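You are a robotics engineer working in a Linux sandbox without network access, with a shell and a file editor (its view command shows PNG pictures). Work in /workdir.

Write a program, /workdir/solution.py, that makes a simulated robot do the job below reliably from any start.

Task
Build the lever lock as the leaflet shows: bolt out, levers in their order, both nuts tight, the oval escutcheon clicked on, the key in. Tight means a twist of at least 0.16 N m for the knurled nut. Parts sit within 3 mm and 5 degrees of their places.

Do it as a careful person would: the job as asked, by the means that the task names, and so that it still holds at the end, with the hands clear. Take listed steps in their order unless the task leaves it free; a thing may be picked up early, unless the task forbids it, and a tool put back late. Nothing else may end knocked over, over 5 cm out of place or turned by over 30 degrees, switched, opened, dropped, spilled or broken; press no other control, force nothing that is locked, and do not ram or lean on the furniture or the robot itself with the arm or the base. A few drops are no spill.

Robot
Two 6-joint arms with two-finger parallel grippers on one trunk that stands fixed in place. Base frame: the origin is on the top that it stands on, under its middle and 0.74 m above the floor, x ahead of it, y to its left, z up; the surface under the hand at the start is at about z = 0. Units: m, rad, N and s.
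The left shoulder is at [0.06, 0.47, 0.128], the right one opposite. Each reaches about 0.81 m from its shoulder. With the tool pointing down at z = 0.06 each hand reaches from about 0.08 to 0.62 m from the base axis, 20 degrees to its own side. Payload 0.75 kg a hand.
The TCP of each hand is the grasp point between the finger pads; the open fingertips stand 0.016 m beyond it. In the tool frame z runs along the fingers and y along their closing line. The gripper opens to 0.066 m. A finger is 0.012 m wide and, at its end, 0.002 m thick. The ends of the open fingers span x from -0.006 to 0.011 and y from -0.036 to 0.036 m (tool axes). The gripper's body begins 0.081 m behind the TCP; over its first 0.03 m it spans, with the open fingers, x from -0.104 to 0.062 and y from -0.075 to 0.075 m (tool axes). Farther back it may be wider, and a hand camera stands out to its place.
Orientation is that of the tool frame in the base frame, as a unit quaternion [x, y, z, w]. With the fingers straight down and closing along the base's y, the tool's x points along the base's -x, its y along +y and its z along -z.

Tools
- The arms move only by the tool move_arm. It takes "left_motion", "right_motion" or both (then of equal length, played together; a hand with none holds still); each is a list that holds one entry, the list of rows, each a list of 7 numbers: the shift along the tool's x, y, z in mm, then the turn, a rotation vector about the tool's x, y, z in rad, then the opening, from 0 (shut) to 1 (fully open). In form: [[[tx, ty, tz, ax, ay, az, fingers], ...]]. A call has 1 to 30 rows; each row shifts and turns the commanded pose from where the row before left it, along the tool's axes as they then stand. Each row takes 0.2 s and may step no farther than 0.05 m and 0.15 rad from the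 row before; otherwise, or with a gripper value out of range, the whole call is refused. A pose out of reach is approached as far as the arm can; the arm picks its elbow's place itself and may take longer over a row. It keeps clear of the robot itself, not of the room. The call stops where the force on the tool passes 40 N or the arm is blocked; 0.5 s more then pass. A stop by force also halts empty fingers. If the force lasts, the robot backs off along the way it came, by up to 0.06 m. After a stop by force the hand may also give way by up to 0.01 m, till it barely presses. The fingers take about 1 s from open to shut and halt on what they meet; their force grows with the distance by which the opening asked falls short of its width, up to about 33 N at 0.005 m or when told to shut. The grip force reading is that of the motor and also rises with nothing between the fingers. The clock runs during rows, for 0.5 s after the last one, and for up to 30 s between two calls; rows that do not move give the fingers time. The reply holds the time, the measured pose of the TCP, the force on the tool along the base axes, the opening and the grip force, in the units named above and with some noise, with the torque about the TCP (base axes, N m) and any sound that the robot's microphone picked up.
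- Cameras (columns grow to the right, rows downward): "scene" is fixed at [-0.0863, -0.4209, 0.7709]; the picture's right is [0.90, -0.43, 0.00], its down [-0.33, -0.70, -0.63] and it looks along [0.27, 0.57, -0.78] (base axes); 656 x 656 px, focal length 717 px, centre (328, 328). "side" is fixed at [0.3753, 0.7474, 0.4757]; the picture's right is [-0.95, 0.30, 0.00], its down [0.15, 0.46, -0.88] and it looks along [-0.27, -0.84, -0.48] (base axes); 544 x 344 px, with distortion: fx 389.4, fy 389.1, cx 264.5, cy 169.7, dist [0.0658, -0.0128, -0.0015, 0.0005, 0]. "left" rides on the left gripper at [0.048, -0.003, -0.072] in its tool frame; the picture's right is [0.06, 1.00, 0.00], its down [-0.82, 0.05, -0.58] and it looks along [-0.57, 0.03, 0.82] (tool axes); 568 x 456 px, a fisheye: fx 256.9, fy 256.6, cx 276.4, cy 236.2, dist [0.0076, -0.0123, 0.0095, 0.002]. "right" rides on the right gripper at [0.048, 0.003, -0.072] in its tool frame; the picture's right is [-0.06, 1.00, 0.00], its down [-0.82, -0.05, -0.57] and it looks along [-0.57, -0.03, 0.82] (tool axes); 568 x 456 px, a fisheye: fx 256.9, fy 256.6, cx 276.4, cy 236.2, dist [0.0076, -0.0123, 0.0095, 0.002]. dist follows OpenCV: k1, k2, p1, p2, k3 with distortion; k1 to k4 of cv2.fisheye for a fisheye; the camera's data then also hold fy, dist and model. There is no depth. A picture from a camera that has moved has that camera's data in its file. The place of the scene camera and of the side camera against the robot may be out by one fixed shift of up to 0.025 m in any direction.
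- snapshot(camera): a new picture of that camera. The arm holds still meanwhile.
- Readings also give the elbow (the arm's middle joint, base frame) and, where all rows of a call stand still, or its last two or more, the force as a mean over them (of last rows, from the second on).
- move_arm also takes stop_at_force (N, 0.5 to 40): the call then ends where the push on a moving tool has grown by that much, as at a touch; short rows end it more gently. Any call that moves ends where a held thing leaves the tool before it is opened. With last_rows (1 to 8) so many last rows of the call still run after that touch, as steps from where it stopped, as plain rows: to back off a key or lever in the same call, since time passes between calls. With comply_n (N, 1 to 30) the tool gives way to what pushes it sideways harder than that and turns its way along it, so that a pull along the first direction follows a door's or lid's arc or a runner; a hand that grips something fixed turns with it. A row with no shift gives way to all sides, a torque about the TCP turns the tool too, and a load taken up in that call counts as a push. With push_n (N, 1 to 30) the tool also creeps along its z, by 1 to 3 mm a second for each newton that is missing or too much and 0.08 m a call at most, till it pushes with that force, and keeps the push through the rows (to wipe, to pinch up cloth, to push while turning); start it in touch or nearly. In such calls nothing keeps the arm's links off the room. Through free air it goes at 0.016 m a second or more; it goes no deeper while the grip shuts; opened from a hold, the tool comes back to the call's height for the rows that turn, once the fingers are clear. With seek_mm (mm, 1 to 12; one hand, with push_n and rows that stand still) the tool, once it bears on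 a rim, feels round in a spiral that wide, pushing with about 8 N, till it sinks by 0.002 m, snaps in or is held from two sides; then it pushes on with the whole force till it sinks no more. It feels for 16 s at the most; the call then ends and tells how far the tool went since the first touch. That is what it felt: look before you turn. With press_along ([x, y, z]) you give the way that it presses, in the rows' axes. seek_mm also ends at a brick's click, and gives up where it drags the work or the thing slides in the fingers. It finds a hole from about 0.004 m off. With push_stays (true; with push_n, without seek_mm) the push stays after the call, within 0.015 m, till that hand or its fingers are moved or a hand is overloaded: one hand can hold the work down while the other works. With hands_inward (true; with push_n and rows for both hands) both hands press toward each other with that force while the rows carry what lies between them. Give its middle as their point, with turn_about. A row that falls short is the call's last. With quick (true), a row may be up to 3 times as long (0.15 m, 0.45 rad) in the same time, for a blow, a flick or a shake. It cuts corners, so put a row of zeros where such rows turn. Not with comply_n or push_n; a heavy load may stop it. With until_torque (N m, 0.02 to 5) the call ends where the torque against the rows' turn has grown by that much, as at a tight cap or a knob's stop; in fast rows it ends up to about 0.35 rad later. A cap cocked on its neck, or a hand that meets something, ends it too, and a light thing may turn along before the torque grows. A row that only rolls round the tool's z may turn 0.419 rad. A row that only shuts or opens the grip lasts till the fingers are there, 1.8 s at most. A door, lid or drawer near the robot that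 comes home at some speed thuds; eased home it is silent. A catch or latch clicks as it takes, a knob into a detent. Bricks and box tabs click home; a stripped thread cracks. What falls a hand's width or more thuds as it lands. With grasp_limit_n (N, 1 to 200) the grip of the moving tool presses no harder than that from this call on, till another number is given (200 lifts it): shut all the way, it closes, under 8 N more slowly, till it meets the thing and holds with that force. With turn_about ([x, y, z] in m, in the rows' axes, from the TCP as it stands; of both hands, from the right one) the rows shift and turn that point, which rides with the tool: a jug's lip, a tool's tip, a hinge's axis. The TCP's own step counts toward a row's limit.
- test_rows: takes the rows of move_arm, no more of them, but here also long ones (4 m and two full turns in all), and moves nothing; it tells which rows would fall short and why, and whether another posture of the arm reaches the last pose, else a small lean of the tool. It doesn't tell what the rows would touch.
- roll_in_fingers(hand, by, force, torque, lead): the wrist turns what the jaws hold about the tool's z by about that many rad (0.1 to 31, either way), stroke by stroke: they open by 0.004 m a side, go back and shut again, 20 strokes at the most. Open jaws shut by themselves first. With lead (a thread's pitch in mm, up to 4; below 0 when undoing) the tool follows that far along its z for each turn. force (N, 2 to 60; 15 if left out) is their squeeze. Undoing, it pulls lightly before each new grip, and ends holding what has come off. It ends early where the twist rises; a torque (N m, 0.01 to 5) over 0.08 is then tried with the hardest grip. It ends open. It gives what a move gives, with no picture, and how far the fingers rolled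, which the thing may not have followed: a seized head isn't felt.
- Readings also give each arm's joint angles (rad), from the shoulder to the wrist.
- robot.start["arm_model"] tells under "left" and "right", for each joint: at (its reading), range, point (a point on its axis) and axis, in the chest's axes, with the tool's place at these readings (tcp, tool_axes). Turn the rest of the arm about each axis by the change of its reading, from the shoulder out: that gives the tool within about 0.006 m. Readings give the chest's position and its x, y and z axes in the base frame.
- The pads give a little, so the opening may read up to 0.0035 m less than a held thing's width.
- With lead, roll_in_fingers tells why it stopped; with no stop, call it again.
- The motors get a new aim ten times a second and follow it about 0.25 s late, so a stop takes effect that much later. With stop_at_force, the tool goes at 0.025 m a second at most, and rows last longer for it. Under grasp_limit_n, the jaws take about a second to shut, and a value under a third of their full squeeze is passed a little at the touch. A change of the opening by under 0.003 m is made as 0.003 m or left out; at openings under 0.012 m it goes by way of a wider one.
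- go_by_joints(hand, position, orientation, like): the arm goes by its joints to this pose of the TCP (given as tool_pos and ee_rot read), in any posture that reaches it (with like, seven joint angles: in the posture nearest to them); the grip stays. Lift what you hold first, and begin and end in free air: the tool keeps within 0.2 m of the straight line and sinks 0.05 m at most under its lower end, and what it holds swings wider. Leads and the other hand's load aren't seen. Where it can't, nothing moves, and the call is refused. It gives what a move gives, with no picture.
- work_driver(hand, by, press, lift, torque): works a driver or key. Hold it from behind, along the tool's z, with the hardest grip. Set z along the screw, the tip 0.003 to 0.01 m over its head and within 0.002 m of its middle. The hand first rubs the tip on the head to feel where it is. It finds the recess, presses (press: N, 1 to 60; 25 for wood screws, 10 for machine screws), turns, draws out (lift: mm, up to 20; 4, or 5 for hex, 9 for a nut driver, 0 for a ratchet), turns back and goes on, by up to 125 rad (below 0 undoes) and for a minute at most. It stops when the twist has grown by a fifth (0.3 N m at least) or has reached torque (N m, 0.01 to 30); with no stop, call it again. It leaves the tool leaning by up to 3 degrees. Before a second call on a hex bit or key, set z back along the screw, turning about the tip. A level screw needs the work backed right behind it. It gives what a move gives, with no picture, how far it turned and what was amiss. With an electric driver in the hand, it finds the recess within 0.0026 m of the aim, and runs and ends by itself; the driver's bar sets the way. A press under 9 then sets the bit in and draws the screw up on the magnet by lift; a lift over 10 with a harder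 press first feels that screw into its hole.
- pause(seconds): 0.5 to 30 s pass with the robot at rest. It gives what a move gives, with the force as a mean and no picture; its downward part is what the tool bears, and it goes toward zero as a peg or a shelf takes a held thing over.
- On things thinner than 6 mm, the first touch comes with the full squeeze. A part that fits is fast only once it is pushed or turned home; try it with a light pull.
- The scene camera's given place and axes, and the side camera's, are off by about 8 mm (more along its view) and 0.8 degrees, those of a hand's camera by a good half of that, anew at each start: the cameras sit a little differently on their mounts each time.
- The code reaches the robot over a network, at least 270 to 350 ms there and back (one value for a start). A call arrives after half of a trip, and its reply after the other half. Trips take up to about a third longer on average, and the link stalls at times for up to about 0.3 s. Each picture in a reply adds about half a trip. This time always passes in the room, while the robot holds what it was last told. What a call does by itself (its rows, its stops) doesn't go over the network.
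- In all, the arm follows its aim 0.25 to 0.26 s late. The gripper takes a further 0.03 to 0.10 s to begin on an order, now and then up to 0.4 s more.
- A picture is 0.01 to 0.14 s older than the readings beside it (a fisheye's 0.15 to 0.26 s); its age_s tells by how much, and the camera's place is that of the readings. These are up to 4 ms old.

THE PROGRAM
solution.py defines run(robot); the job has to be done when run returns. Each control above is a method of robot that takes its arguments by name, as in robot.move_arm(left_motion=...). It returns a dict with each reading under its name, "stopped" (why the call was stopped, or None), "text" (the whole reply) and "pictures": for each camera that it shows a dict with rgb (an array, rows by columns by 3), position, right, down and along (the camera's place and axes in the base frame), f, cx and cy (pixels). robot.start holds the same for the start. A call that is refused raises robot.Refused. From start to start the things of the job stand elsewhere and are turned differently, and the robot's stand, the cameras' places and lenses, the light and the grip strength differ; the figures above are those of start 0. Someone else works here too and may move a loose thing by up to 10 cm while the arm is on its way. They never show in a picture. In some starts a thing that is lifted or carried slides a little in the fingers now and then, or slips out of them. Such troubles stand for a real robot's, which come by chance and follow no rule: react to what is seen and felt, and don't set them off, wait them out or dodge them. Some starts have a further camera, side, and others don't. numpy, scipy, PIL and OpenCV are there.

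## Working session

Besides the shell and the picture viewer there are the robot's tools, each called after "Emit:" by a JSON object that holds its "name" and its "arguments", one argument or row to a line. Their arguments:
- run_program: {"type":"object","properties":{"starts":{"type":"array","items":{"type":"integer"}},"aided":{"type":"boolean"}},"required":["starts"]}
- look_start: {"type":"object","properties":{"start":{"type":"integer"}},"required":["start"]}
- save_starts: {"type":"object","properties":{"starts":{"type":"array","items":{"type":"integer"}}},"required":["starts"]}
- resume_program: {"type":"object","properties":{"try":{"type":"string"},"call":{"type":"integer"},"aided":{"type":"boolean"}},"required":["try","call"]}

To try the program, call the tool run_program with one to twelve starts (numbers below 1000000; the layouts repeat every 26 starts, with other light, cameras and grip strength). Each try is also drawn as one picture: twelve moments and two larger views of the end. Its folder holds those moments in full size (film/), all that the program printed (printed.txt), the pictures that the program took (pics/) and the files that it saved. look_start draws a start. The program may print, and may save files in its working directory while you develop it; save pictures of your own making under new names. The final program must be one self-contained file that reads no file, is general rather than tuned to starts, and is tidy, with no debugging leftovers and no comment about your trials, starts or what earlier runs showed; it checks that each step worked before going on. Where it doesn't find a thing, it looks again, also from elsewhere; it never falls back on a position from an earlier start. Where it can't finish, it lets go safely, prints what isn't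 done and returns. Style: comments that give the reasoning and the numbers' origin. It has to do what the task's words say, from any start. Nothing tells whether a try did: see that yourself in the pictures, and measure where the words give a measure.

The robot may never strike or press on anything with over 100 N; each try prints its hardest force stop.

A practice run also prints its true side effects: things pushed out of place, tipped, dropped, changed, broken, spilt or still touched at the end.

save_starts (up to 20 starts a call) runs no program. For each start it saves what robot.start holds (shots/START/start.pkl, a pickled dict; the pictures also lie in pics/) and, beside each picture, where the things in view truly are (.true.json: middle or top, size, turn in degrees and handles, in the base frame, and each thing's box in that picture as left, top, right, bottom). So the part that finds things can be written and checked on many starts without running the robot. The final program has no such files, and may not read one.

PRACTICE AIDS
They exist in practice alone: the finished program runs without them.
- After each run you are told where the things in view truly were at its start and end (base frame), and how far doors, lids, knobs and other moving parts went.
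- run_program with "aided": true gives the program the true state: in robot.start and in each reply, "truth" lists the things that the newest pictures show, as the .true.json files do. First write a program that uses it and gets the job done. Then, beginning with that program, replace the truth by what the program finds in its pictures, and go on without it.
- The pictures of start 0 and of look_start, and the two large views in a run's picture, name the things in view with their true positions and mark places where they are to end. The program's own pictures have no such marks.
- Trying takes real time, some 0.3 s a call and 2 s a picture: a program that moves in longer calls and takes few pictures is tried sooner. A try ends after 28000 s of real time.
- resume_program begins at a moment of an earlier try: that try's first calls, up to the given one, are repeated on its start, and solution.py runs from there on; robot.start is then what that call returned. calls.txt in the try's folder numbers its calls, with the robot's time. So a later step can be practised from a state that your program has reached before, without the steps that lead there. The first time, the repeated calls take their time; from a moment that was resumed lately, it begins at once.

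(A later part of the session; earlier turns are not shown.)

```bash
cd /workdir && cat src/k_* src/m_*
```

```text
# --------------------------------------------------------------------------------------
# Planning: how to take a part, and where to set it down if it has to be taken anew
# --------------------------------------------------------------------------------------

LOOK = 45                           # the hand looks at a part from this far above its grip
STEEPEST = 54                       # leaning more, the hand's camera would be on the table

# Places on the board and the table where a part may be set down if nothing else lies there.
STAGES = [(-5, -105), (-10, -150), (20, -200), (90, -150), (90, -90), (90, -20), (90, 40), (-95, -60), (-95, 0),
          (-95, 60), (31, 190), (-44, 190), (60, -345), (-20, -345), (-175, 60), (60, 340)]


def upward(tool):
    """The way off a part: as straight up as the pads allow. One mm of height."""
    way = Z - tool[2, 1] * tool[:3, 1]
    return way / way[2]


def above(tool, height):
    return pose(height * upward(tool)) @ tool


def lean_of(tool):
    return 180 - tilt_of(tool)


def strain(arm, tool, height, opening=WIDEST):
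    """A cost for the arm's posture at the tool's pose and that high over it; infinite out of reach."""
    q = arm.solve(tool, opening=opening)
    high = None if q is None else arm.solve(above(tool, height), q, opening=opening)
    if high is None or abs(high[5] - q[5]) > 1:
        return np.inf
    tight = 0.7 - high[2], 0.5 - q[4], abs(q[5]) - 2.8, (22 - arm.clearance(q, opening)) / 40
    return 10 * np.maximum(tight, 0).sum() + lean_of(tool) / 30


class Take:
    """A way to take a part: `hold` is the tool's pose in the frame of the part once that has
    been turned by `alike`. Unless it goes to its seat, it is let go at `put` and then lies at `ends`."""

    def __init__(self, arm, grip, alike, hold, opening, cost):
        self.arm, self.grip, self.alike, self.hold, self.opening, self.cost = arm, grip, alike, hold, opening, cost
        self.put = self.ends = None


def takes(arm, part, at, relief, rest=None, brink=np.eye(4)):
    """The ways, best first, in which the arm can take the part at that pose without touching
    anything else, so that it can then be seated or, with `rest`, be set down that way or on a
    brink of it."""
    found = []
    steepest = STEEPEST + tilt_of(brink) / 3                # on end, it keeps the hand farther from the table
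    # A round part is taken with level pads; of its turns, every second one is enough.
    is_round = len(part.alike) > 2
    alikes = part.alike[::2] if is_round and abs(at[2, 2]) > 0.95 else part.alike
    for grip in (grip for grip in part.grips if grip.final or rest is not None):
        for hold in (hold for hold in grip.holds if lean_of(hold if rest is None else rest @ brink @ hold) < steepest):
            for alike in alikes:
                tool = at @ alike @ hold
                if lean_of(tool) > STEEPEST or abs(tool[2, 1]) > (0.14 if is_round else 0.6):
                    continue
                for spare in (16, 10, 5, 3):
                    openings = (grip.width - 2, min(grip.width + spare, WIDEST))
                    rise = max(relief.rise(tool, openings, 1) + grip.clear, 0)
                    if rise <= grip.give:
                        tool = above(tool, rise)
                        cost = grip.cost + strain(arm, tool, LOOK, openings[1]) + 8 / spare + rise / 3
                        cost += 1.5 * (relief.rise(tool, openings, 4) > 0)
                        cost += 3 * sum(max(gap(tool, failed)) < 10 for failed in part.failures)
                        found.append(Take(arm, grip, alike, inverse(at @ alike) @ tool, openings[1], cost))
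                        break
    return sorted((take for take in found if take.cost < np.inf), key=lambda take: take.cost)


def seating(arm, part, hold, width, relief):
    """The best (cost, seat, height of letting go) for a part that is held that way."""
    options = [(np.inf, part.seat, 0)]
    for alike in part.alike:
        tool = part.seat @ alike @ hold
        drop = max(relief.rise(tool, (width - 3, width + 3)) + 0.3, 0)
        if drop <= part.drop + 1 and lean_of(tool) < STEEPEST:
            # The nearer the camera is to the part's origin, its hole or tip, the better it guides.
            far = np.linalg.norm((hold @ arm.mount)[:3, 3])
            options.append((strain(arm, tool, part.entry + 10) + drop / 3 + far / 15, part.seat @ alike, min(drop, part.drop)))
    return min(options, key=lambda option: option[0])


def setting(arm, put, hold, width, relief, most=5):
    """A cost for setting a part down at `put` that is held that way; it may drop `most` mm."""
    tool = put @ hold
    drop = max(relief.rise(tool, (width - 3, min(width + 10, WIDEST)), 3) + 0.3, 0)
    return strain(arm, tool, 25) + drop if drop < most else np.inf


def stages(part, rest, relief):
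    """The poses at which the part can lie on bare, level ground with room round it."""
    for spot in STAGES:
        on_board = beyond_board(np.array(spot)) < 0
        level = 0 if on_board else TABLE
        for yaw in range(0, 360, 30):
            put = part.lying(turn(Z, yaw) @ rest, spot, level)
            corners = carry(put, part.shape.corners)
            if relief.under(corners, 12).max() <= level and (not on_board or beyond_board(corners).max() < -8):
                yield put


def plan_direct(scene, part, at, relief, tries=8):
    """The best way to take the part from that pose straight to its seat, or None. The case is
    on the left arm's side; but the key's holder may be so far off that the right arm does better."""
    arms = scene.arms if part.name == "key" else [scene.left]
    options = [take for arm in arms for take in takes(arm, part, at, relief)[:tries]]
    for take in options:
        take.cost += seating(take.arm, part, take.hold, take.grip.width, relief)[0]
    return min((take for take in options if take.cost < np.inf), key=lambda take: take.cost, default=None)


def plan_staging(scene, part, rest, relief, brink=np.eye(4)):
    """The best way to set the part down in that rest, or on a brink from which it topples into
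    it, at a place from which it can go on."""
    ready = tilt_of(rest) < 45 or part.name == "key"       # from there it is to go straight to its seat
    firsts = [take for arm in scene.arms for take in takes(arm, part, part.pose, relief, rest, brink)[:5]]
    best, known = None, {}
    for put in stages(part, rest, relief) if firsts else ():
        cost, take = min(((take.cost + setting(take.arm, put @ brink, take.hold, take.grip.width, relief), take)
                          for take in firsts), key=lambda option: option[0])
        if cost >= (best[0] if best else np.inf):
            continue
        # An upright round part is the same at any turn, so its place alone tells what can follow.
        key = np.round(put[:3, 3] if ready and len(part.alike) > 2 else put, 1).tobytes()
        if key not in known:
            nexts = [plan_direct(scene, part, put, relief, 1)] if ready else \
                    [take for arm in scene.arms for way in part.brinks or [np.eye(4)]
                     for take in takes(arm, part, put, relief, np.eye(4), way)]
            known[key] = min((take.cost for take in nexts if take), default=np.inf)
        if cost + known[key] < (best[0] if best else np.inf):
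            best = cost + known[key], take, put
    if best:
        _, take, put = best
        take.put, take.ends = put @ brink, put
        return take


def plan(scene, part):
    """The next take, or None. A part that cannot go straight to its seat, as it lies too far off
    or the wrong way, is first set down elsewhere; leaning from one side to the other in between,
    a hand turns it by up to a quarter turn. Where even that fails, it is moved as it lies."""
    relief = scene.relief(part)
    part.pose = relief.settled(part.shape, part.pose)
    take = plan_direct(scene, part, part.pose, relief)
    for rest in sorted(part.rests, key=tilt_of)[part.name == "key":]:      # the key cannot stand on its tip
        for brink in [np.eye(4)] + (part.brinks if tilt_of(rest) < 1 else []):
            take = take or plan_staging(scene, part, rest, relief, brink)
    return take

# --------------------------------------------------------------------------------------
# Handling
# --------------------------------------------------------------------------------------

# How far a part may be from where it is expected: mm along and degrees about x, y and z.
AT_REST = (5, 5, 2, 1.5, 1.5, 6)
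JUST_SEEN = (1.5, 1.5, 1.5, 1, 1, 2)
ON_ITS_PINS = (0.5, 0.5, 4, 2, 2, 3)
ON_A_RIM = (3, 3, 1.5, 3, 3, 5)
IN_HAND = (1, 0.7, 1, 1, 2, 1.5)        # in the tool's axes, at the pads
SLID = (6, 1, 6, 3, 10, 3)


def slid_poses(view, shape, T, pads, others):
    """For each swing of a held part about the pads, the likeliest slide between them."""
    shifts = grid(np.arange(-7, 7.1, 0.7), [0], np.arange(-5, 9.1, 0.7)) @ pads[:3, :3].T
    for angle in (0, 3, -3, 6, -6, 10, -10, 14, -14, 19, -19, 24, -24, 30, -30):
        swung = pads @ turn(Y, angle) @ inverse(pads) @ T
        outline = index, pixels, _, weights = view.outline(shape, swung, others)
        if len(index):
            slides = view.project(carry(swung, shape.points[index]) + shifts[:, None]) - pixels
            scores = view.matches(outline, slides, 1) / weights.sum() - 0.005 * np.linalg.norm(shifts, axis=1)
            yield pose(shifts[scores.argmax()]) @ swung


def check_hand(scene, arm):
    """Sees how the part sits in the fingers. It is taken to sit as before, unless it is seen
    clearly better once it has slid between the pads or swung about them."""
    part = arm.held
    if not arm.holds:
        raise Trouble("the %s slipped out of the fingers" % part.name)
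    view, others = scene.look(arm), scene.things(part)
    pads, prior = arm.tool @ shift(PAD, 0, TIP - 3), arm.tool @ inverse(arm.anchor)
    firm, loose = (doubt(sigmas, inverse(prior) @ pads) for sigmas in (IN_HAND, SLID))
    part.pose = fit(part.shape, part.pose, [view], firm, prior=prior, others=others).pose
    if part.name == "key":          # its round bow rolls between the pads at a touch
        rolls = {a: shift(z=70) @ turn(Y, a) @ shift(z=-70) for a in range(-30, 31, 1)}
        roll = rolls[max(rolls, key=lambda a: view.evidence(part.shape, part.pose @ rolls[a], others) - abs(a))]
        arm.anchor, prior = inverse(roll) @ arm.anchor, prior @ roll
        part.pose = fit(part.shape, part.pose @ roll, [view], firm, prior=prior, others=others).pose
    best = view.evidence(part.close_up, part.pose, others)
    best += 30 + 0.3 * max(best, 0)
    for T in slid_poses(view, part.close_up, prior, pads, others):
        T = fit(part.close_up, T, [view], loose, (2, 1.5), prior, others).pose
        mm, degrees = gap(pads, T @ inverse(prior) @ pads)
        evidence = view.evidence(part.close_up, T, others) - 3 * mm - 2 * degrees
        if evidence > best:
            best, part.pose, arm.anchor = evidence, T, inverse(T) @ arm.tool
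    arm.hold = inverse(part.pose) @ arm.tool


def check_place(scene, arm, part, first):
    """Sees where exactly the part lies under the hand; gives by how much (mm, degrees) that differs."""
    view = scene.look(arm)
    found = scene.track(part, [view], part.pose, *((AT_REST, 24) if first else (JUST_SEEN, 8)))
    if first:
        rate(part, found, [Foreground(view, scene.ground())], scene.relief(part), scene.things(part))
    # From close by, the upright key mirrors what is round it, so that few of its edges show.
    if found.rating < PLAUSIBLE - 0.1 and found.support < (0.3 if in_holder(part, found.pose) else 0.55):
        raise Trouble("the %s is not where it was" % part.name)
    before, part.pose = part.pose, part.levelled(found.pose)
    return part.apart(before, part.pose)


def pick(scene, part, take):
    arm = take.arm
    part.pose, arm.fingers = part.pose @ take.alike, take.opening
    for _ in range(3):
        scene.travel(arm, above(part.pose @ take.hold, LOOK))
        if max(check_place(scene, arm, part, True)) < 8:
            break
    arm.reach(above(part.pose @ take.hold, 12), 2.2)
    check_place(scene, arm, part, False)
    relief = scene.relief(part)
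    rise = relief.rise(relief.settled(part.shape, part.pose) @ take.hold, (take.grip.width - 2, take.opening))
    tool = above(part.pose @ take.hold, np.clip(rise + take.grip.clear, 0, 2))
    if all(arm.reach(tool, within, stride=6) > within + 1.5 for within in (1.0, 1.5, 2.0)):
        raise Trouble("the fingers do not get down beside the " + part.name)
    # The pads will centre the part between them and turn it square to them.
    miss = as_step(inverse(part.pose @ take.hold) @ arm.tool)
    arm.grip(0)
    arm.held, arm.width = part, take.grip.width
    arm.hold = arm.anchor = take.hold @ as_pose(miss * (1, 0, 1, 0, 1, 0))
    if not arm.holds:
        raise Trouble("the grip missed the " + part.name)
    arm.reach(above(arm.tool, 40 if in_holder(part, part.pose) else 20), stride=8)
    check_hand(scene, arm)
    arm.anchor = arm.hold


def withdraw(scene, arm, height=35):
    """Takes the empty hand straight up."""
    arm.held, target = None, above(arm.tool, height)
    arm.reach(target if arm.line(target) else above(arm.tool, height / 2), 5, stride=10)


def let_go(scene, arm, spare):
    scene.carry_along(arm)
    arm.grip(arm.width + spare)
    withdraw(scene, arm)
    arm.grip(WIDEST)


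def set_down(scene, arm, put):
    part = arm.held
    scene.travel(arm, above(put @ arm.hold, 12))
    check_hand(scene, arm)
    tool = put @ arm.hold
    arm.reach(above(tool, 5), 1.5)
    arm.reach(above(tool, max(scene.relief(part).rise(tool, (arm.width - 3, arm.width + 10)), -1)), stride=3, touching=True)
    let_go(scene, arm, 10)
    part.pose = put


def fetch(scene, part):
    """Gets the part into a hand, held so that it can be seated; gives that arm, or None if the
    part has fallen into its place."""
    for _ in range(7):
        # The first pictures, from afar, are only trusted for a part that can lie but one way.
        sure = not part.upset and part.pose is not None and (len(part.rests) == 1 or in_holder(part, part.pose))
        take = plan(scene, part) if sure else None
        if take is None:
            find(scene, part)
            if part.is_seated(part.pose, part.name != "escutcheon"):
                return None
            take = plan(scene, part)
        if take is None:
            raise Trouble("no way to take the " + part.name)
        part.failures.append(part.pose @ take.alike @ take.hold)
        pick(scene, part, take)
        part.failures.pop()
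        if take.put is None:
            return take.arm
        set_down(scene, take.arm, take.put)
        part.pose = take.ends
    raise Trouble("the %s does not come to lie upright" % part.name)


def wiggle(arm, seat, hold, radius):
    """Rubs a part over its seat, at the height at which it is held up and with a light push, in
    circles that grow and shrink, so that it finds its way in."""
    # Levelling a tilted part must not press it down; and a push far from the pads would tip it.
    level, path = shift(z=max((arm.tool - seat @ hold)[2, 3], (arm.tool @ inverse(hold) - seat)[2, 3])) @ seat, []
    newtons = 2 if np.hypot(*carry(hold, (PAD, 0, TIP))[:2]) > 40 else 4
    for a in np.linspace(0, 10 * np.pi, 51):
        size = radius * np.sin(a / 10)
        at = level @ shift(size * np.cos(a), size * np.sin(a)) @ turn(Z, 0.7 * size * np.sin(0.6 * a))
        path.append(arm.solve(at @ hold, arm.q, 0.1))
    if all(q is not None for q in path):
        arm.follow(np.array(path) + arm.push(newtons), stride=radius, touching=True)


def align(scene, arm, hover):
    """Brings the held part to the pose over its seat, as exactly as friction allows."""
    for _ in range(3):
        arm.reach(hover @ arm.hold, 0.8)
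        check_hand(scene, arm)
        off = as_step(inverse(hover) @ arm.held.pose)
        if np.hypot(*off[:2]) < 0.9 and np.abs(off[3:]).max() < 1:
            return


def sink(scene, arm, seat, height):
    """Lowers the held part to that height over its seat; tells whether it got there."""
    part, aim = arm.held, shift(z=height) @ seat
    for radius in (0,) if part.name == "key" else (0, 1.4, 2.4):      # rubbing would only lever the key round
        if radius:
            wiggle(arm, seat, arm.hold, radius)
        arm.reach(aim @ arm.hold, stride=4, touching=True)
        check_hand(scene, arm)
        off = as_step(inverse(aim) @ part.pose)
        if off[2] < 1.5 and np.hypot(*off[3:5]) < 3:
            return True
    return False


def lead_in(scene, arm):
    """Takes the held part over its pins or into its hole, down to where it is let go."""
    part = arm.held
    for _ in range(8 if part.name == "key" else 5):
        cost, seat, drop = seating(arm, part, arm.hold, arm.width, scene.relief(part))
        if cost == np.inf:
            raise Trouble("the %s cannot be seated as it is held" % part.name)
        hover = shift(z=part.entry + 3) @ seat
        if part.name == "cap":      # it will hide the case, so the hand takes its bearings beside it
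            scene.travel(arm, shift(0, -50, 5) @ hover @ arm.hold)
            scene.look(arm)
        if max(gap(part.pose, hover)) > 8:
            scene.travel(arm, shift(z=5) @ hover @ arm.hold)
            check_hand(scene, arm)
        align(scene, arm, hover)
        if part.name == "nut":      # it only goes as far as the thread's start
            drop = THREAD
        heights = [h for h in (part.entry - 7, part.entry - 16) if h > drop + 3] + [drop]
        if all(sink(scene, arm, seat, height) for height in heights):
            return seat, drop
        arm.reach(shift(z=hover[2, 3] - part.pose[2, 3]) @ arm.tool, 3, stride=6)
        check_hand(scene, arm)
    raise Trouble("the %s does not go in" % part.name)


def get_rid_of(scene, arm):
    """Sets the held part down: the key into its holder if it can, anything else on a free place,
    as nearly flat as the hand can lay it, or in the last resort right where it is."""
    part, relief = arm.held, scene.relief(arm.held)
    if part.name == "key" and strain(arm, shift(*HOLDER) @ arm.hold, 40) < np.inf:
        scene.travel(arm, shift(*HOLDER, 36) @ arm.hold)
        for _ in range(4):
            align(scene, arm, shift(*HOLDER, 30))
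            if sink(scene, arm, shift(*HOLDER), 20) and sink(scene, arm, shift(*HOLDER), 2):
                return let_go(scene, arm, 12)
            arm.reach(above(arm.tool, 10), 3)
    turned = pose(axes=part.pose[:3, :3])
    options = [(setting(arm, put, arm.hold, arm.width, relief, 15) + gap(put, part.pose)[1] / 30 + extra, put)
               for rest, extra in [(rest, 0) for rest in part.rests[part.name == "key":]] + [(turned, 8)]
               for put in stages(part, rest, relief)]
    for cost, put in sorted(options, key=lambda option: option[0])[:20:4]:
        with contextlib.suppress(NoWay):
            if cost < np.inf:
                return set_down(scene, arm, put)
    arm.reach(relief.lowered(part.shape, part.pose) @ arm.hold, stride=4, touching=True)
    let_go(scene, arm, 10)


def put_away(scene, arm):
    """After trouble: frees the hand, and sets down what it still holds."""
    part = arm.held
    scene.carry_along(arm)
    if arm.holds:
        arm.reach(above(arm.tool, max(RIM + 20 - carry(part.pose, part.shape.corners)[:, 2].min(), 1)), 5, stride=8)
        check_hand(scene, arm)
        get_rid_of(scene, arm)
    elif arm not in scene.parked:
        if part:                    # it will have fallen straight down
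            part.pose = scene.relief(part).lowered(part.shape, part.pose)
        arm.held = None
        arm.grip(max(arm.opening + 4, arm.fingers))
        if arm.tool[2, 3] < 65:
            withdraw(scene, arm, 70 - arm.tool[2, 3])
```

```bash
cd /workdir && cat src/j_* src/l_* src/n_*
```

```text
# --------------------------------------------------------------------------------------
# The scene: what is known of the table, and how the hand cameras keep it up to date
# --------------------------------------------------------------------------------------

# Hand poses in the base frame from which the case is looked for, and at which a hand waits.
STATIONS = {"left": [(260, 130, 200, 0), (300, 200, 230, -50), (230, 60, 250, 0)],
            "right": [(270, -180, 220, 90), (220, -130, 240, 70), (330, -130, 240, 110)]}
PARKS = {"left": (320, 430, 200), "right": (320, -430, 200)}

# The robot's own pole and shoulders, as round steps: place in the base frame, radius, height.
STANDS = [((0, 0), 52, 45), ((0, 0), 33, 92), ((0, 0), 20, 900),
          *(((60, y), radius, height) for y in (470, -470) for radius, height in [(112, -4), (66, 70), (45, 170)])]


def downward(x, y, z, yaw=0, pitch=0):
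    return shift(x, y, z) @ turn(Z, yaw) @ turn(Y, pitch) @ DOWN


class Scene:
    def __init__(self, robot):
        self.robot = robot
        self.arms = self.left, self.right = Arm(robot, "left"), Arm(robot, "right")
        self.parts = kit()
        self.fixtures = Shape(fixture_prisms())
        self.world = Shape(fixture_prisms() + board_prisms())
        self.leaflet = None         # its foot's middle and direction
        self.parked = set()

    def loose(self, but=None):
        return [(part.shape, part.pose) for part in self.parts if part.pose is not None and part is not but]

    def things(self, but=None):
        """All that may hide a part."""
        return [(self.fixtures, np.eye(4))] + self.loose(but)

    def ground(self):
        """The heights of the table, of the robot's pole and shoulders, and of the leaflet."""
        ground = np.full(Relief.CELLS.shape[:2], TABLE, np.float32)
        base = np.average([arm.state[:2] for arm in self.arms], 0, [1 / np.diag(arm.cov)[:2] ** 2 for arm in self.arms])
        for place, radius, height in STANDS:
            cv2.circle(ground, tuple(int(c) for c in base + place - Relief.CORNER), radius, height, -1)
        if self.leaflet is not None:
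            x, y, yaw = self.leaflet
            behind, along = ((Relief.CELLS - (x, y)) @ turn(Z, yaw)[:2, :2]).transpose(2, 0, 1)
            height = np.minimum((behind + 2) / LEAFLET[0], 1) * LEAFLET[2] * (np.abs(along) < LEAFLET[1] / 2 + 8)
            ground = np.maximum(ground, TABLE + height)
        return ground.astype(np.float32)

    def relief(self, but=None):
        return Relief(self.ground(), [(self.world, np.eye(4))] + self.loose(but))

    def park(self, arm):
        if arm not in self.parked:
            target = pose(arm.state[:3]) @ downward(*PARKS[arm.hand])
            if arm.mount is None:   # it starts high above everything
                arm.reach(target)
            else:
                self.move(arm, target)
            self.parked.add(arm)

    def use(self, arm):
        """Only one hand at a time is over the board."""
        self.park(self.right if arm is self.left else self.left)
        self.parked.discard(arm)

    def move(self, arm, target):
        self.carry_along(arm)
        load = carry(inverse(arm.hold), arm.held.shape.points[::3]) if arm.held else ()
        path = route(arm, target, self.relief(arm.held), load)
        if path is None:
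            raise NoWay("no clear way for the %s hand" % arm.hand)
        if not arm.follow(path):
            raise Trouble("the %s hand was stopped on its way" % arm.hand)

    def travel(self, arm, target):
        self.use(arm)
        self.move(arm, target)

    def find_case(self, arm):
        """First bearings for an arm: its fingers tell how its camera sits, the case where it is."""
        self.use(arm)
        best = 0
        for station in STATIONS[arm.hand]:
            arm.reach(pose(arm.state[:3]) @ downward(*station))
            view = arm.snapshot()
            fingers = find_fingers(view, arm.chain.forward(arm.q), arm.opening)
            if fingers.support > best:
                best, arm.mount = fingers.support, inverse(fingers.pose) @ view.pose
            if best < 0.85 and station != STATIONS[arm.hand][-1]:
                continue
            # The case is the one large blue-green thing on the table.
            spots = grid(np.arange(50, 480, 4), np.arange(-250, 400, 4), [24]).reshape(-1, 108, 3) + arm.state[:3]
            pixels = arm.place(view).project(spots)
            red, green, _ = view.sample(view.smoothed, pixels).transpose(2, 0, 1)
            teal = np.clip((green - red) / (green + red + 20), -0.1, 0.2) * view.is_free(pixels)
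            teal = cv2.blur(teal, (23, 29)) - cv2.blur(teal, (41, 47))
            arm.state[:2] -= spots.reshape(-1, 3)[teal.argmax(), :2]
            view.pose = arm.tool @ arm.mount
            case = Shape(case_prisms())
            guesses = sweep(view, case, [shift(z=z) @ turn(Z, a) for z in (-15, 0, 15) for a in range(-8, 9, 2)], 36, 3)
            cov = arm.doubts()[1]
            found = max((fit(self.world, T @ shift(*nudge), [view], cov, (8, 6, 4, 3, 2, 1.5), np.eye(4))
                         for _, T in guesses for nudge in ((0, 0), (3, 3), (-3, -3))), key=lambda f: f.support)
            if found.support > 0.55:
                arm.learn(view, found)
                return view
        raise Trouble("the case was not found")

    def look(self, arm):
        """A picture from where the hand is; the case and the board in it tell where that is."""
        view = arm.place(arm.snapshot())
        self.carry_along(arm)
        others, cov = self.loose(), arm.doubts()[1]
        found = fit(self.world, np.eye(4), [view], cov, (6, 4, 3, 2, 1.5), others=others)
        if found.support < 0.7 and found.count > 40:
            # The board can slide, and a fit can lock on to the wrong side of a wall: look farther afield.
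            starts = sweep(view, self.world, [shift(z=z) for z in (-4, 0, 4)], 16, others=others, keep=3)
            wide = arm.doubts(UPSET)[1]
            rival = max((fit(self.world, T, [view], wide, prior=np.eye(4), others=others) for _, T in starts),
                        key=lambda f: f.support, default=found)
            if rival.support > max(found.support + 0.04, 0.46) + 6 / found.count:
                arm.cov, found = arm.cov + UPSET, rival
        if found.support > 0.4 + 4 / max(found.count, 1):
            arm.learn(view, found)
            self.carry_along(arm)
        return view

    def carry_along(self, arm):
        if arm.held:
            arm.held.pose = arm.tool @ inverse(arm.hold)

    def track(self, part, views, guess, sigmas, radius=12):
        """Fits a part near where it is expected; `sigmas` tell how near, in the world's axes."""
        others, middle = self.things(part), pose(part.shape.middle)
        cov = doubt(sigmas, middle @ pose(axes=guess[:3, :3].T))
        turns = [guess @ middle @ turn(guess[2, :3], a * sigmas[5]) @ inverse(middle) for a in (-1, 0, 1)]
        starts = [guess] + [T for _, T in sweep(views[-1], part.shape, turns, radius, others=others, keep=2)]
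        return max((fit(part.shape, T, views, cov, prior=guess, others=others) for T in starts), key=lambda f: f.support)

    def fix(self, part):
        """Makes a seated part one of the fixed things by which the hands take their bearings."""
        prisms = [prism.moved(part.seat) for prism in part.shape.prisms]
        self.fixtures, self.world = Shape(self.fixtures.prisms + prisms), Shape(self.world.prisms + prisms)
        part.pose = None

# --------------------------------------------------------------------------------------
# Finding the parts
# --------------------------------------------------------------------------------------

# From these places (x, y, pitch), 180 mm up, the hand cameras cover the board and its surroundings.
LOOKOUTS = {"right": [(110, -195, 0), (130, -310, 0), (-60, -250, 10)],
            "left": [(140, -10, 0), (140, 170, 0), (-60, 160, 8)]}
PLAUSIBLE = 0.5                     # the least rating at which a part is taken to be there


def look_from(scene, arm, tool):
    """A list with the picture from that pose; an empty one if the hand has no way there."""
    arm.fingers = WIDEST
    try:
        scene.travel(arm, tool)
    except NoWay:
        return []
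    return [scene.look(arm)]


def overlook(scene, arm, offset=(0, 0, 0)):
    """Pictures from the arm's lookouts, all shifted by the offset."""
    views = []
    for x, y, pitch in LOOKOUTS[arm.hand]:
        tool = shift(*offset) @ downward(x, y, 180, 0, pitch)
        if strain(arm, tool, 0) < np.inf and scene.relief().rise(tool, (WIDEST,), 9) < -8:
            views += look_from(scene, arm, tool)
    return views


def looks(scene, spot, height):
    """Yields pictures of the spot from that high over it, each from another side."""
    relief, sides = scene.relief(), []
    for arm in scene.arms:
        options = []
        for yaw, pitch in grid(range(-180, 180, 30), (0, 15, 30), [0])[:, :2]:
            # The camera stands 40 mm aside, as flat metal glares when it is seen from straight above.
            tool = pose(spot) @ downward(0, 0, 0, yaw, pitch) @ shift(-8, 0, -height)
            cost = strain(arm, tool, 0)
            if cost < 6 and relief.rise(tool, (WIDEST,), 9) < -8:
                options.append((cost + pitch / 15 + abs(arm.solve(tool, opening=WIDEST)[5] - arm.q[5]), yaw, tool))
        for _, yaw, tool in sorted(options, key=lambda option: option[0]):
            if all(abs(wrap(yaw - side)) > 75 for side in sides):
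                sides.append(yaw)
                yield from look_from(scene, arm, tool)


def search(scene, part, foregrounds, empty=()):
    """Gives the part the likeliest pose in the foregrounds away from the `empty` spots, or none.
    Places at which known things lie are tried last: it may have fallen on one of them."""
    part.pose, best = None, PLAUSIBLE
    relief, things = scene.relief(), scene.things()
    for known in (things, []):
        for spot in candidates(part, *top_view(foregrounds, known), 6):
            for found in examine(part, spot, foregrounds, relief, things, [])[:1]:
                middle = carry(found.pose, part.shape.middle)
                if found.rating > best and all(np.linalg.norm(middle - other) > 12 for other in empty):
                    part.pose, best = part.levelled(found.pose), found.rating
            if best > (PLAUSIBLE if part.name == "key" else 0.9):
                break
        if part.pose is not None:
            return


def survey(scene):
    """Finds the case, the leaflet and, roughly, all parts. Those that are the most distinct come
    first, so that they are not taken for others."""
    views = []
    for arm in (scene.right, scene.left):
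        views += [scene.find_case(arm)] + overlook(scene, arm)
    scene.leaflet = find_leaflet(views)
    foregrounds = [Foreground(view, scene.ground()) for view in views]
    order = ("cap", "lever", "bolt", "escutcheon", "block", "nut", "key", "comb")
    for part in sorted(scene.parts, key=lambda part: order.index(part.name.split()[-1])):
        search(scene, part, foregrounds)


def inspect(scene, part):
    """Looks closely at where the part is thought to be, from more sides till it is clear how it
    lies. Tells whether it is there."""
    spot, foregrounds, best = carry(part.pose, part.mark), [], None
    for view in itertools.islice(looks(scene, part.middle, 62), 3):
        foregrounds.append(Foreground(view, scene.ground()))
        best, *others = examine(part, spot, foregrounds, scene.relief(part), scene.things(part), [part.pose])
        rival = max((other.rating for other in others if part.apart(other.pose, best.pose)[1] > 30), default=0)
        if best.rating > max(rival + 0.1, PLAUSIBLE + 0.1) or (best.rating < PLAUSIBLE and len(foregrounds) > 1):
            break
    if best is None or best.rating < PLAUSIBLE:
        return False
    part.pose = part.levelled(best.pose)
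    return True


def find(scene, part):
    """Makes sure where the part is: by a close look at where it was seen last, else by pictures
    of all round there, else by pictures of the whole table, taken from new places each time."""
    empty = [] if part.pose is None else [part.middle]
    if empty and inspect(scene, part):
        return
    for offset in [None] * len(empty) + [(0, 0, -20), (-35, 40, 0), (30, -45, 20)]:
        if offset is None:
            views = list(itertools.islice(looks(scene, empty[0], 150), 3))
        else:
            views, empty = [view for arm in (scene.right, scene.left) for view in overlook(scene, arm, offset)], []
        foregrounds = [Foreground(view, scene.ground()) for view in views]
        for _ in range(3 if views else 0):
            search(scene, part, foregrounds, empty)
            if part.pose is None:
                break
            if in_holder(part, part.pose) or inspect(scene, part):
                return
            empty.append(part.middle)
    part.pose = None
    raise Trouble("the %s was not found" % part.name)

# --------------------------------------------------------------------------------------
# The leaflet's steps
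# --------------------------------------------------------------------------------------

TWIST = 0.25                        # N m; 0.16 is asked for, and the reading is good to about 0.05


def check_seat(scene, arm, part, pinned=True):
    """Makes sure that the part is down in its place, or on it if it is not yet `pinned` there;
    if one picture leaves doubt, by more. Gives the pose at which it is seen."""
    seat = min((part.seat @ alike for alike in part.alike), key=lambda T: gap(T, part.pose)[1])
    views = []
    for view in itertools.chain([scene.look(arm)], looks(scene, carry(seat, part.shape.middle), 62)):
        views.append(view)
        found = scene.track(part, views, seat, *((ON_ITS_PINS, 8) if pinned else (ON_A_RIM, 16)))
        part.pose, part.placed = found.pose, found.support > 0.45 and part.is_seated(found.pose, pinned)
        if part.placed:
            part.pose = seat
            return found.pose
        if len(views) == 3:
            break
    raise Trouble("the %s is not down in its place" % part.name)


def place(scene, arm, part):
    """From the hand into the lock. A nut stays in the fingers, on top of its stud."""
    if arm is None:                 # it seems to have got there by itself
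        scene.use(scene.left)
        check_seat(scene, scene.left, part, part.name != "escutcheon")
        return
    seat, drop = lead_in(scene, arm)
    arm.heard = ""
    if part.name == "nut":
        arm.held, part.placed = None, True
        return
    if part.name == "bolt":
        # The levers' gates only go over its stump if it is right out, with its slot's end at the pivot.
        arm.reach(shift(0, 1.2, drop) @ seat @ arm.hold, stride=2, touching=True)
    let_go(scene, arm, 12 if part.name in ("cap", "key") else 3)       # there is little room in the case
    if part.name != "escutcheon":
        check_seat(scene, arm, part)


def screw_down(scene, nut):
    """Rolls the nut down its stud, about six turns, till it holds against the twist and a further
    try gets no farther than the pads slip."""
    arm, width, has_held = scene.left, nut.grips[0].width, False
    for _ in range(6):
        # The hand wanders a little with each stroke, so it is set true on the stud before each call.
        on_stud = shift(z=nut.pose[2, 3] - nut.seat[2, 3]) @ nut.seat
        tool = on_stud @ turn(Z, yaw_of(arm.tool @ DOWN)) @ nut.grips[0].holds[0]
        if gap(arm.tool, tool)[0] > 10:
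            arm.fingers = width + 12
            scene.travel(arm, above(tool, 15))
        if arm.fingers > 0:
            arm.reach(tool, 1.0, stride=4)
        reply = arm.read(scene.robot.roll_in_fingers(hand=arm.hand, by=20, force=15, lead=PITCH, torque=TWIST))
        arm.fingers, arm.slack = arm.opening, np.zeros(6)
        if arm.opening < width + 4:     # a tight nut can lever the fingers off, so that they shut
            arm.grip(width + 12)
        sunk = min(reply["fingers rolled"] * PITCH / (2 * np.pi), on_stud[2, 3] - nut.seat[2, 3])
        found = scene.track(nut, [scene.look(arm)], shift(z=-sunk) @ on_stud, ON_ITS_PINS, 8)
        nut.pose, nut.placed = found.pose, found.support > 0.4
        if not nut.placed:
            raise Trouble("the nut has come off its stud")
        if has_held and reply["fingers rolled"] < 4:
            withdraw(scene, arm)
            arm.grip(WIDEST)
            try:
                return check_seat(scene, arm, nut)
            finally:                # it is on its thread, whatever is seen
                nut.placed = True
        has_held = "torque asked for" in (reply["stopped"] or "")
    raise Trouble("the nut does not come tight")


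def click_on(scene, part):
    """The escutcheon may lie on the rim of its recess, which is only 0.7 mm wider all round. Two
    fingertips, set beside the ends of its slot, rub it in lightly and then press till it snaps."""
    arm = scene.left
    seen = check_seat(scene, arm, part, pinned=False)
    tips = min((downward(0, 0, 3, yaw) @ shift(-PAD, 0, -TIP) for yaw in (90, -90)),
               key=lambda T: strain(arm, part.pose @ T, 30) + gap(part.pose @ T, arm.tool)[1] / 90)
    if "snap" not in arm.heard:
        arm.fingers, on_it = 27, shift(*seen[:2, 3], part.seat[2, 3]) @ turn(Z, yaw_of(seen)) @ tips
        scene.travel(arm, above(on_it, 12))
        scene.look(arm)
        arm.reach(above(on_it, 4), 1.0)
        arm.reach(above(on_it, -1.5), stride=3, touching=True)
        wiggle(arm, part.pose, tips, 3)
        for newtons in (15, 22, 28, 34):
            if "snap" not in arm.heard:
                arm.press(newtons)
        withdraw(scene, arm)
        arm.grip(WIDEST)
    if "snap" not in arm.heard:
        raise Trouble("the escutcheon does not click on")
    check_seat(scene, arm, part)


def assemble(scene, part):
    """One step, taken up again from wherever the part has got to if something goes wrong."""
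    for _ in range(8):
        try:
            for arm in scene.arms if part.upset else ():
                put_away(scene, arm)
            if not part.placed:
                place(scene, fetch(scene, part), part)
            if part.name == "nut":
                screw_down(scene, part)
            if part.name == "escutcheon":
                click_on(scene, part)
            return True
        except Trouble as trouble:
            print("Trouble:", trouble)
            part.upset = True
    return False


def run(robot):
    scene = Scene(robot)
    to_do = list(scene.parts)
    try:
        survey(scene)
        while to_do and assemble(scene, to_do[0]):
            part = to_do.pop(0)
            if part.name == "cap":
                scene.fix(part)
    except (Trouble, robot.Refused) as trouble:
        print("Trouble:", trouble)
    for arm in scene.arms:
        try:
            put_away(scene, arm)
            scene.park(arm)
        except (Trouble, robot.Refused) as trouble:
            print("Trouble:", trouble)
    print("Not done: " + ", ".join(part.name for part in to_do) if to_do else "The lock is built.")
```

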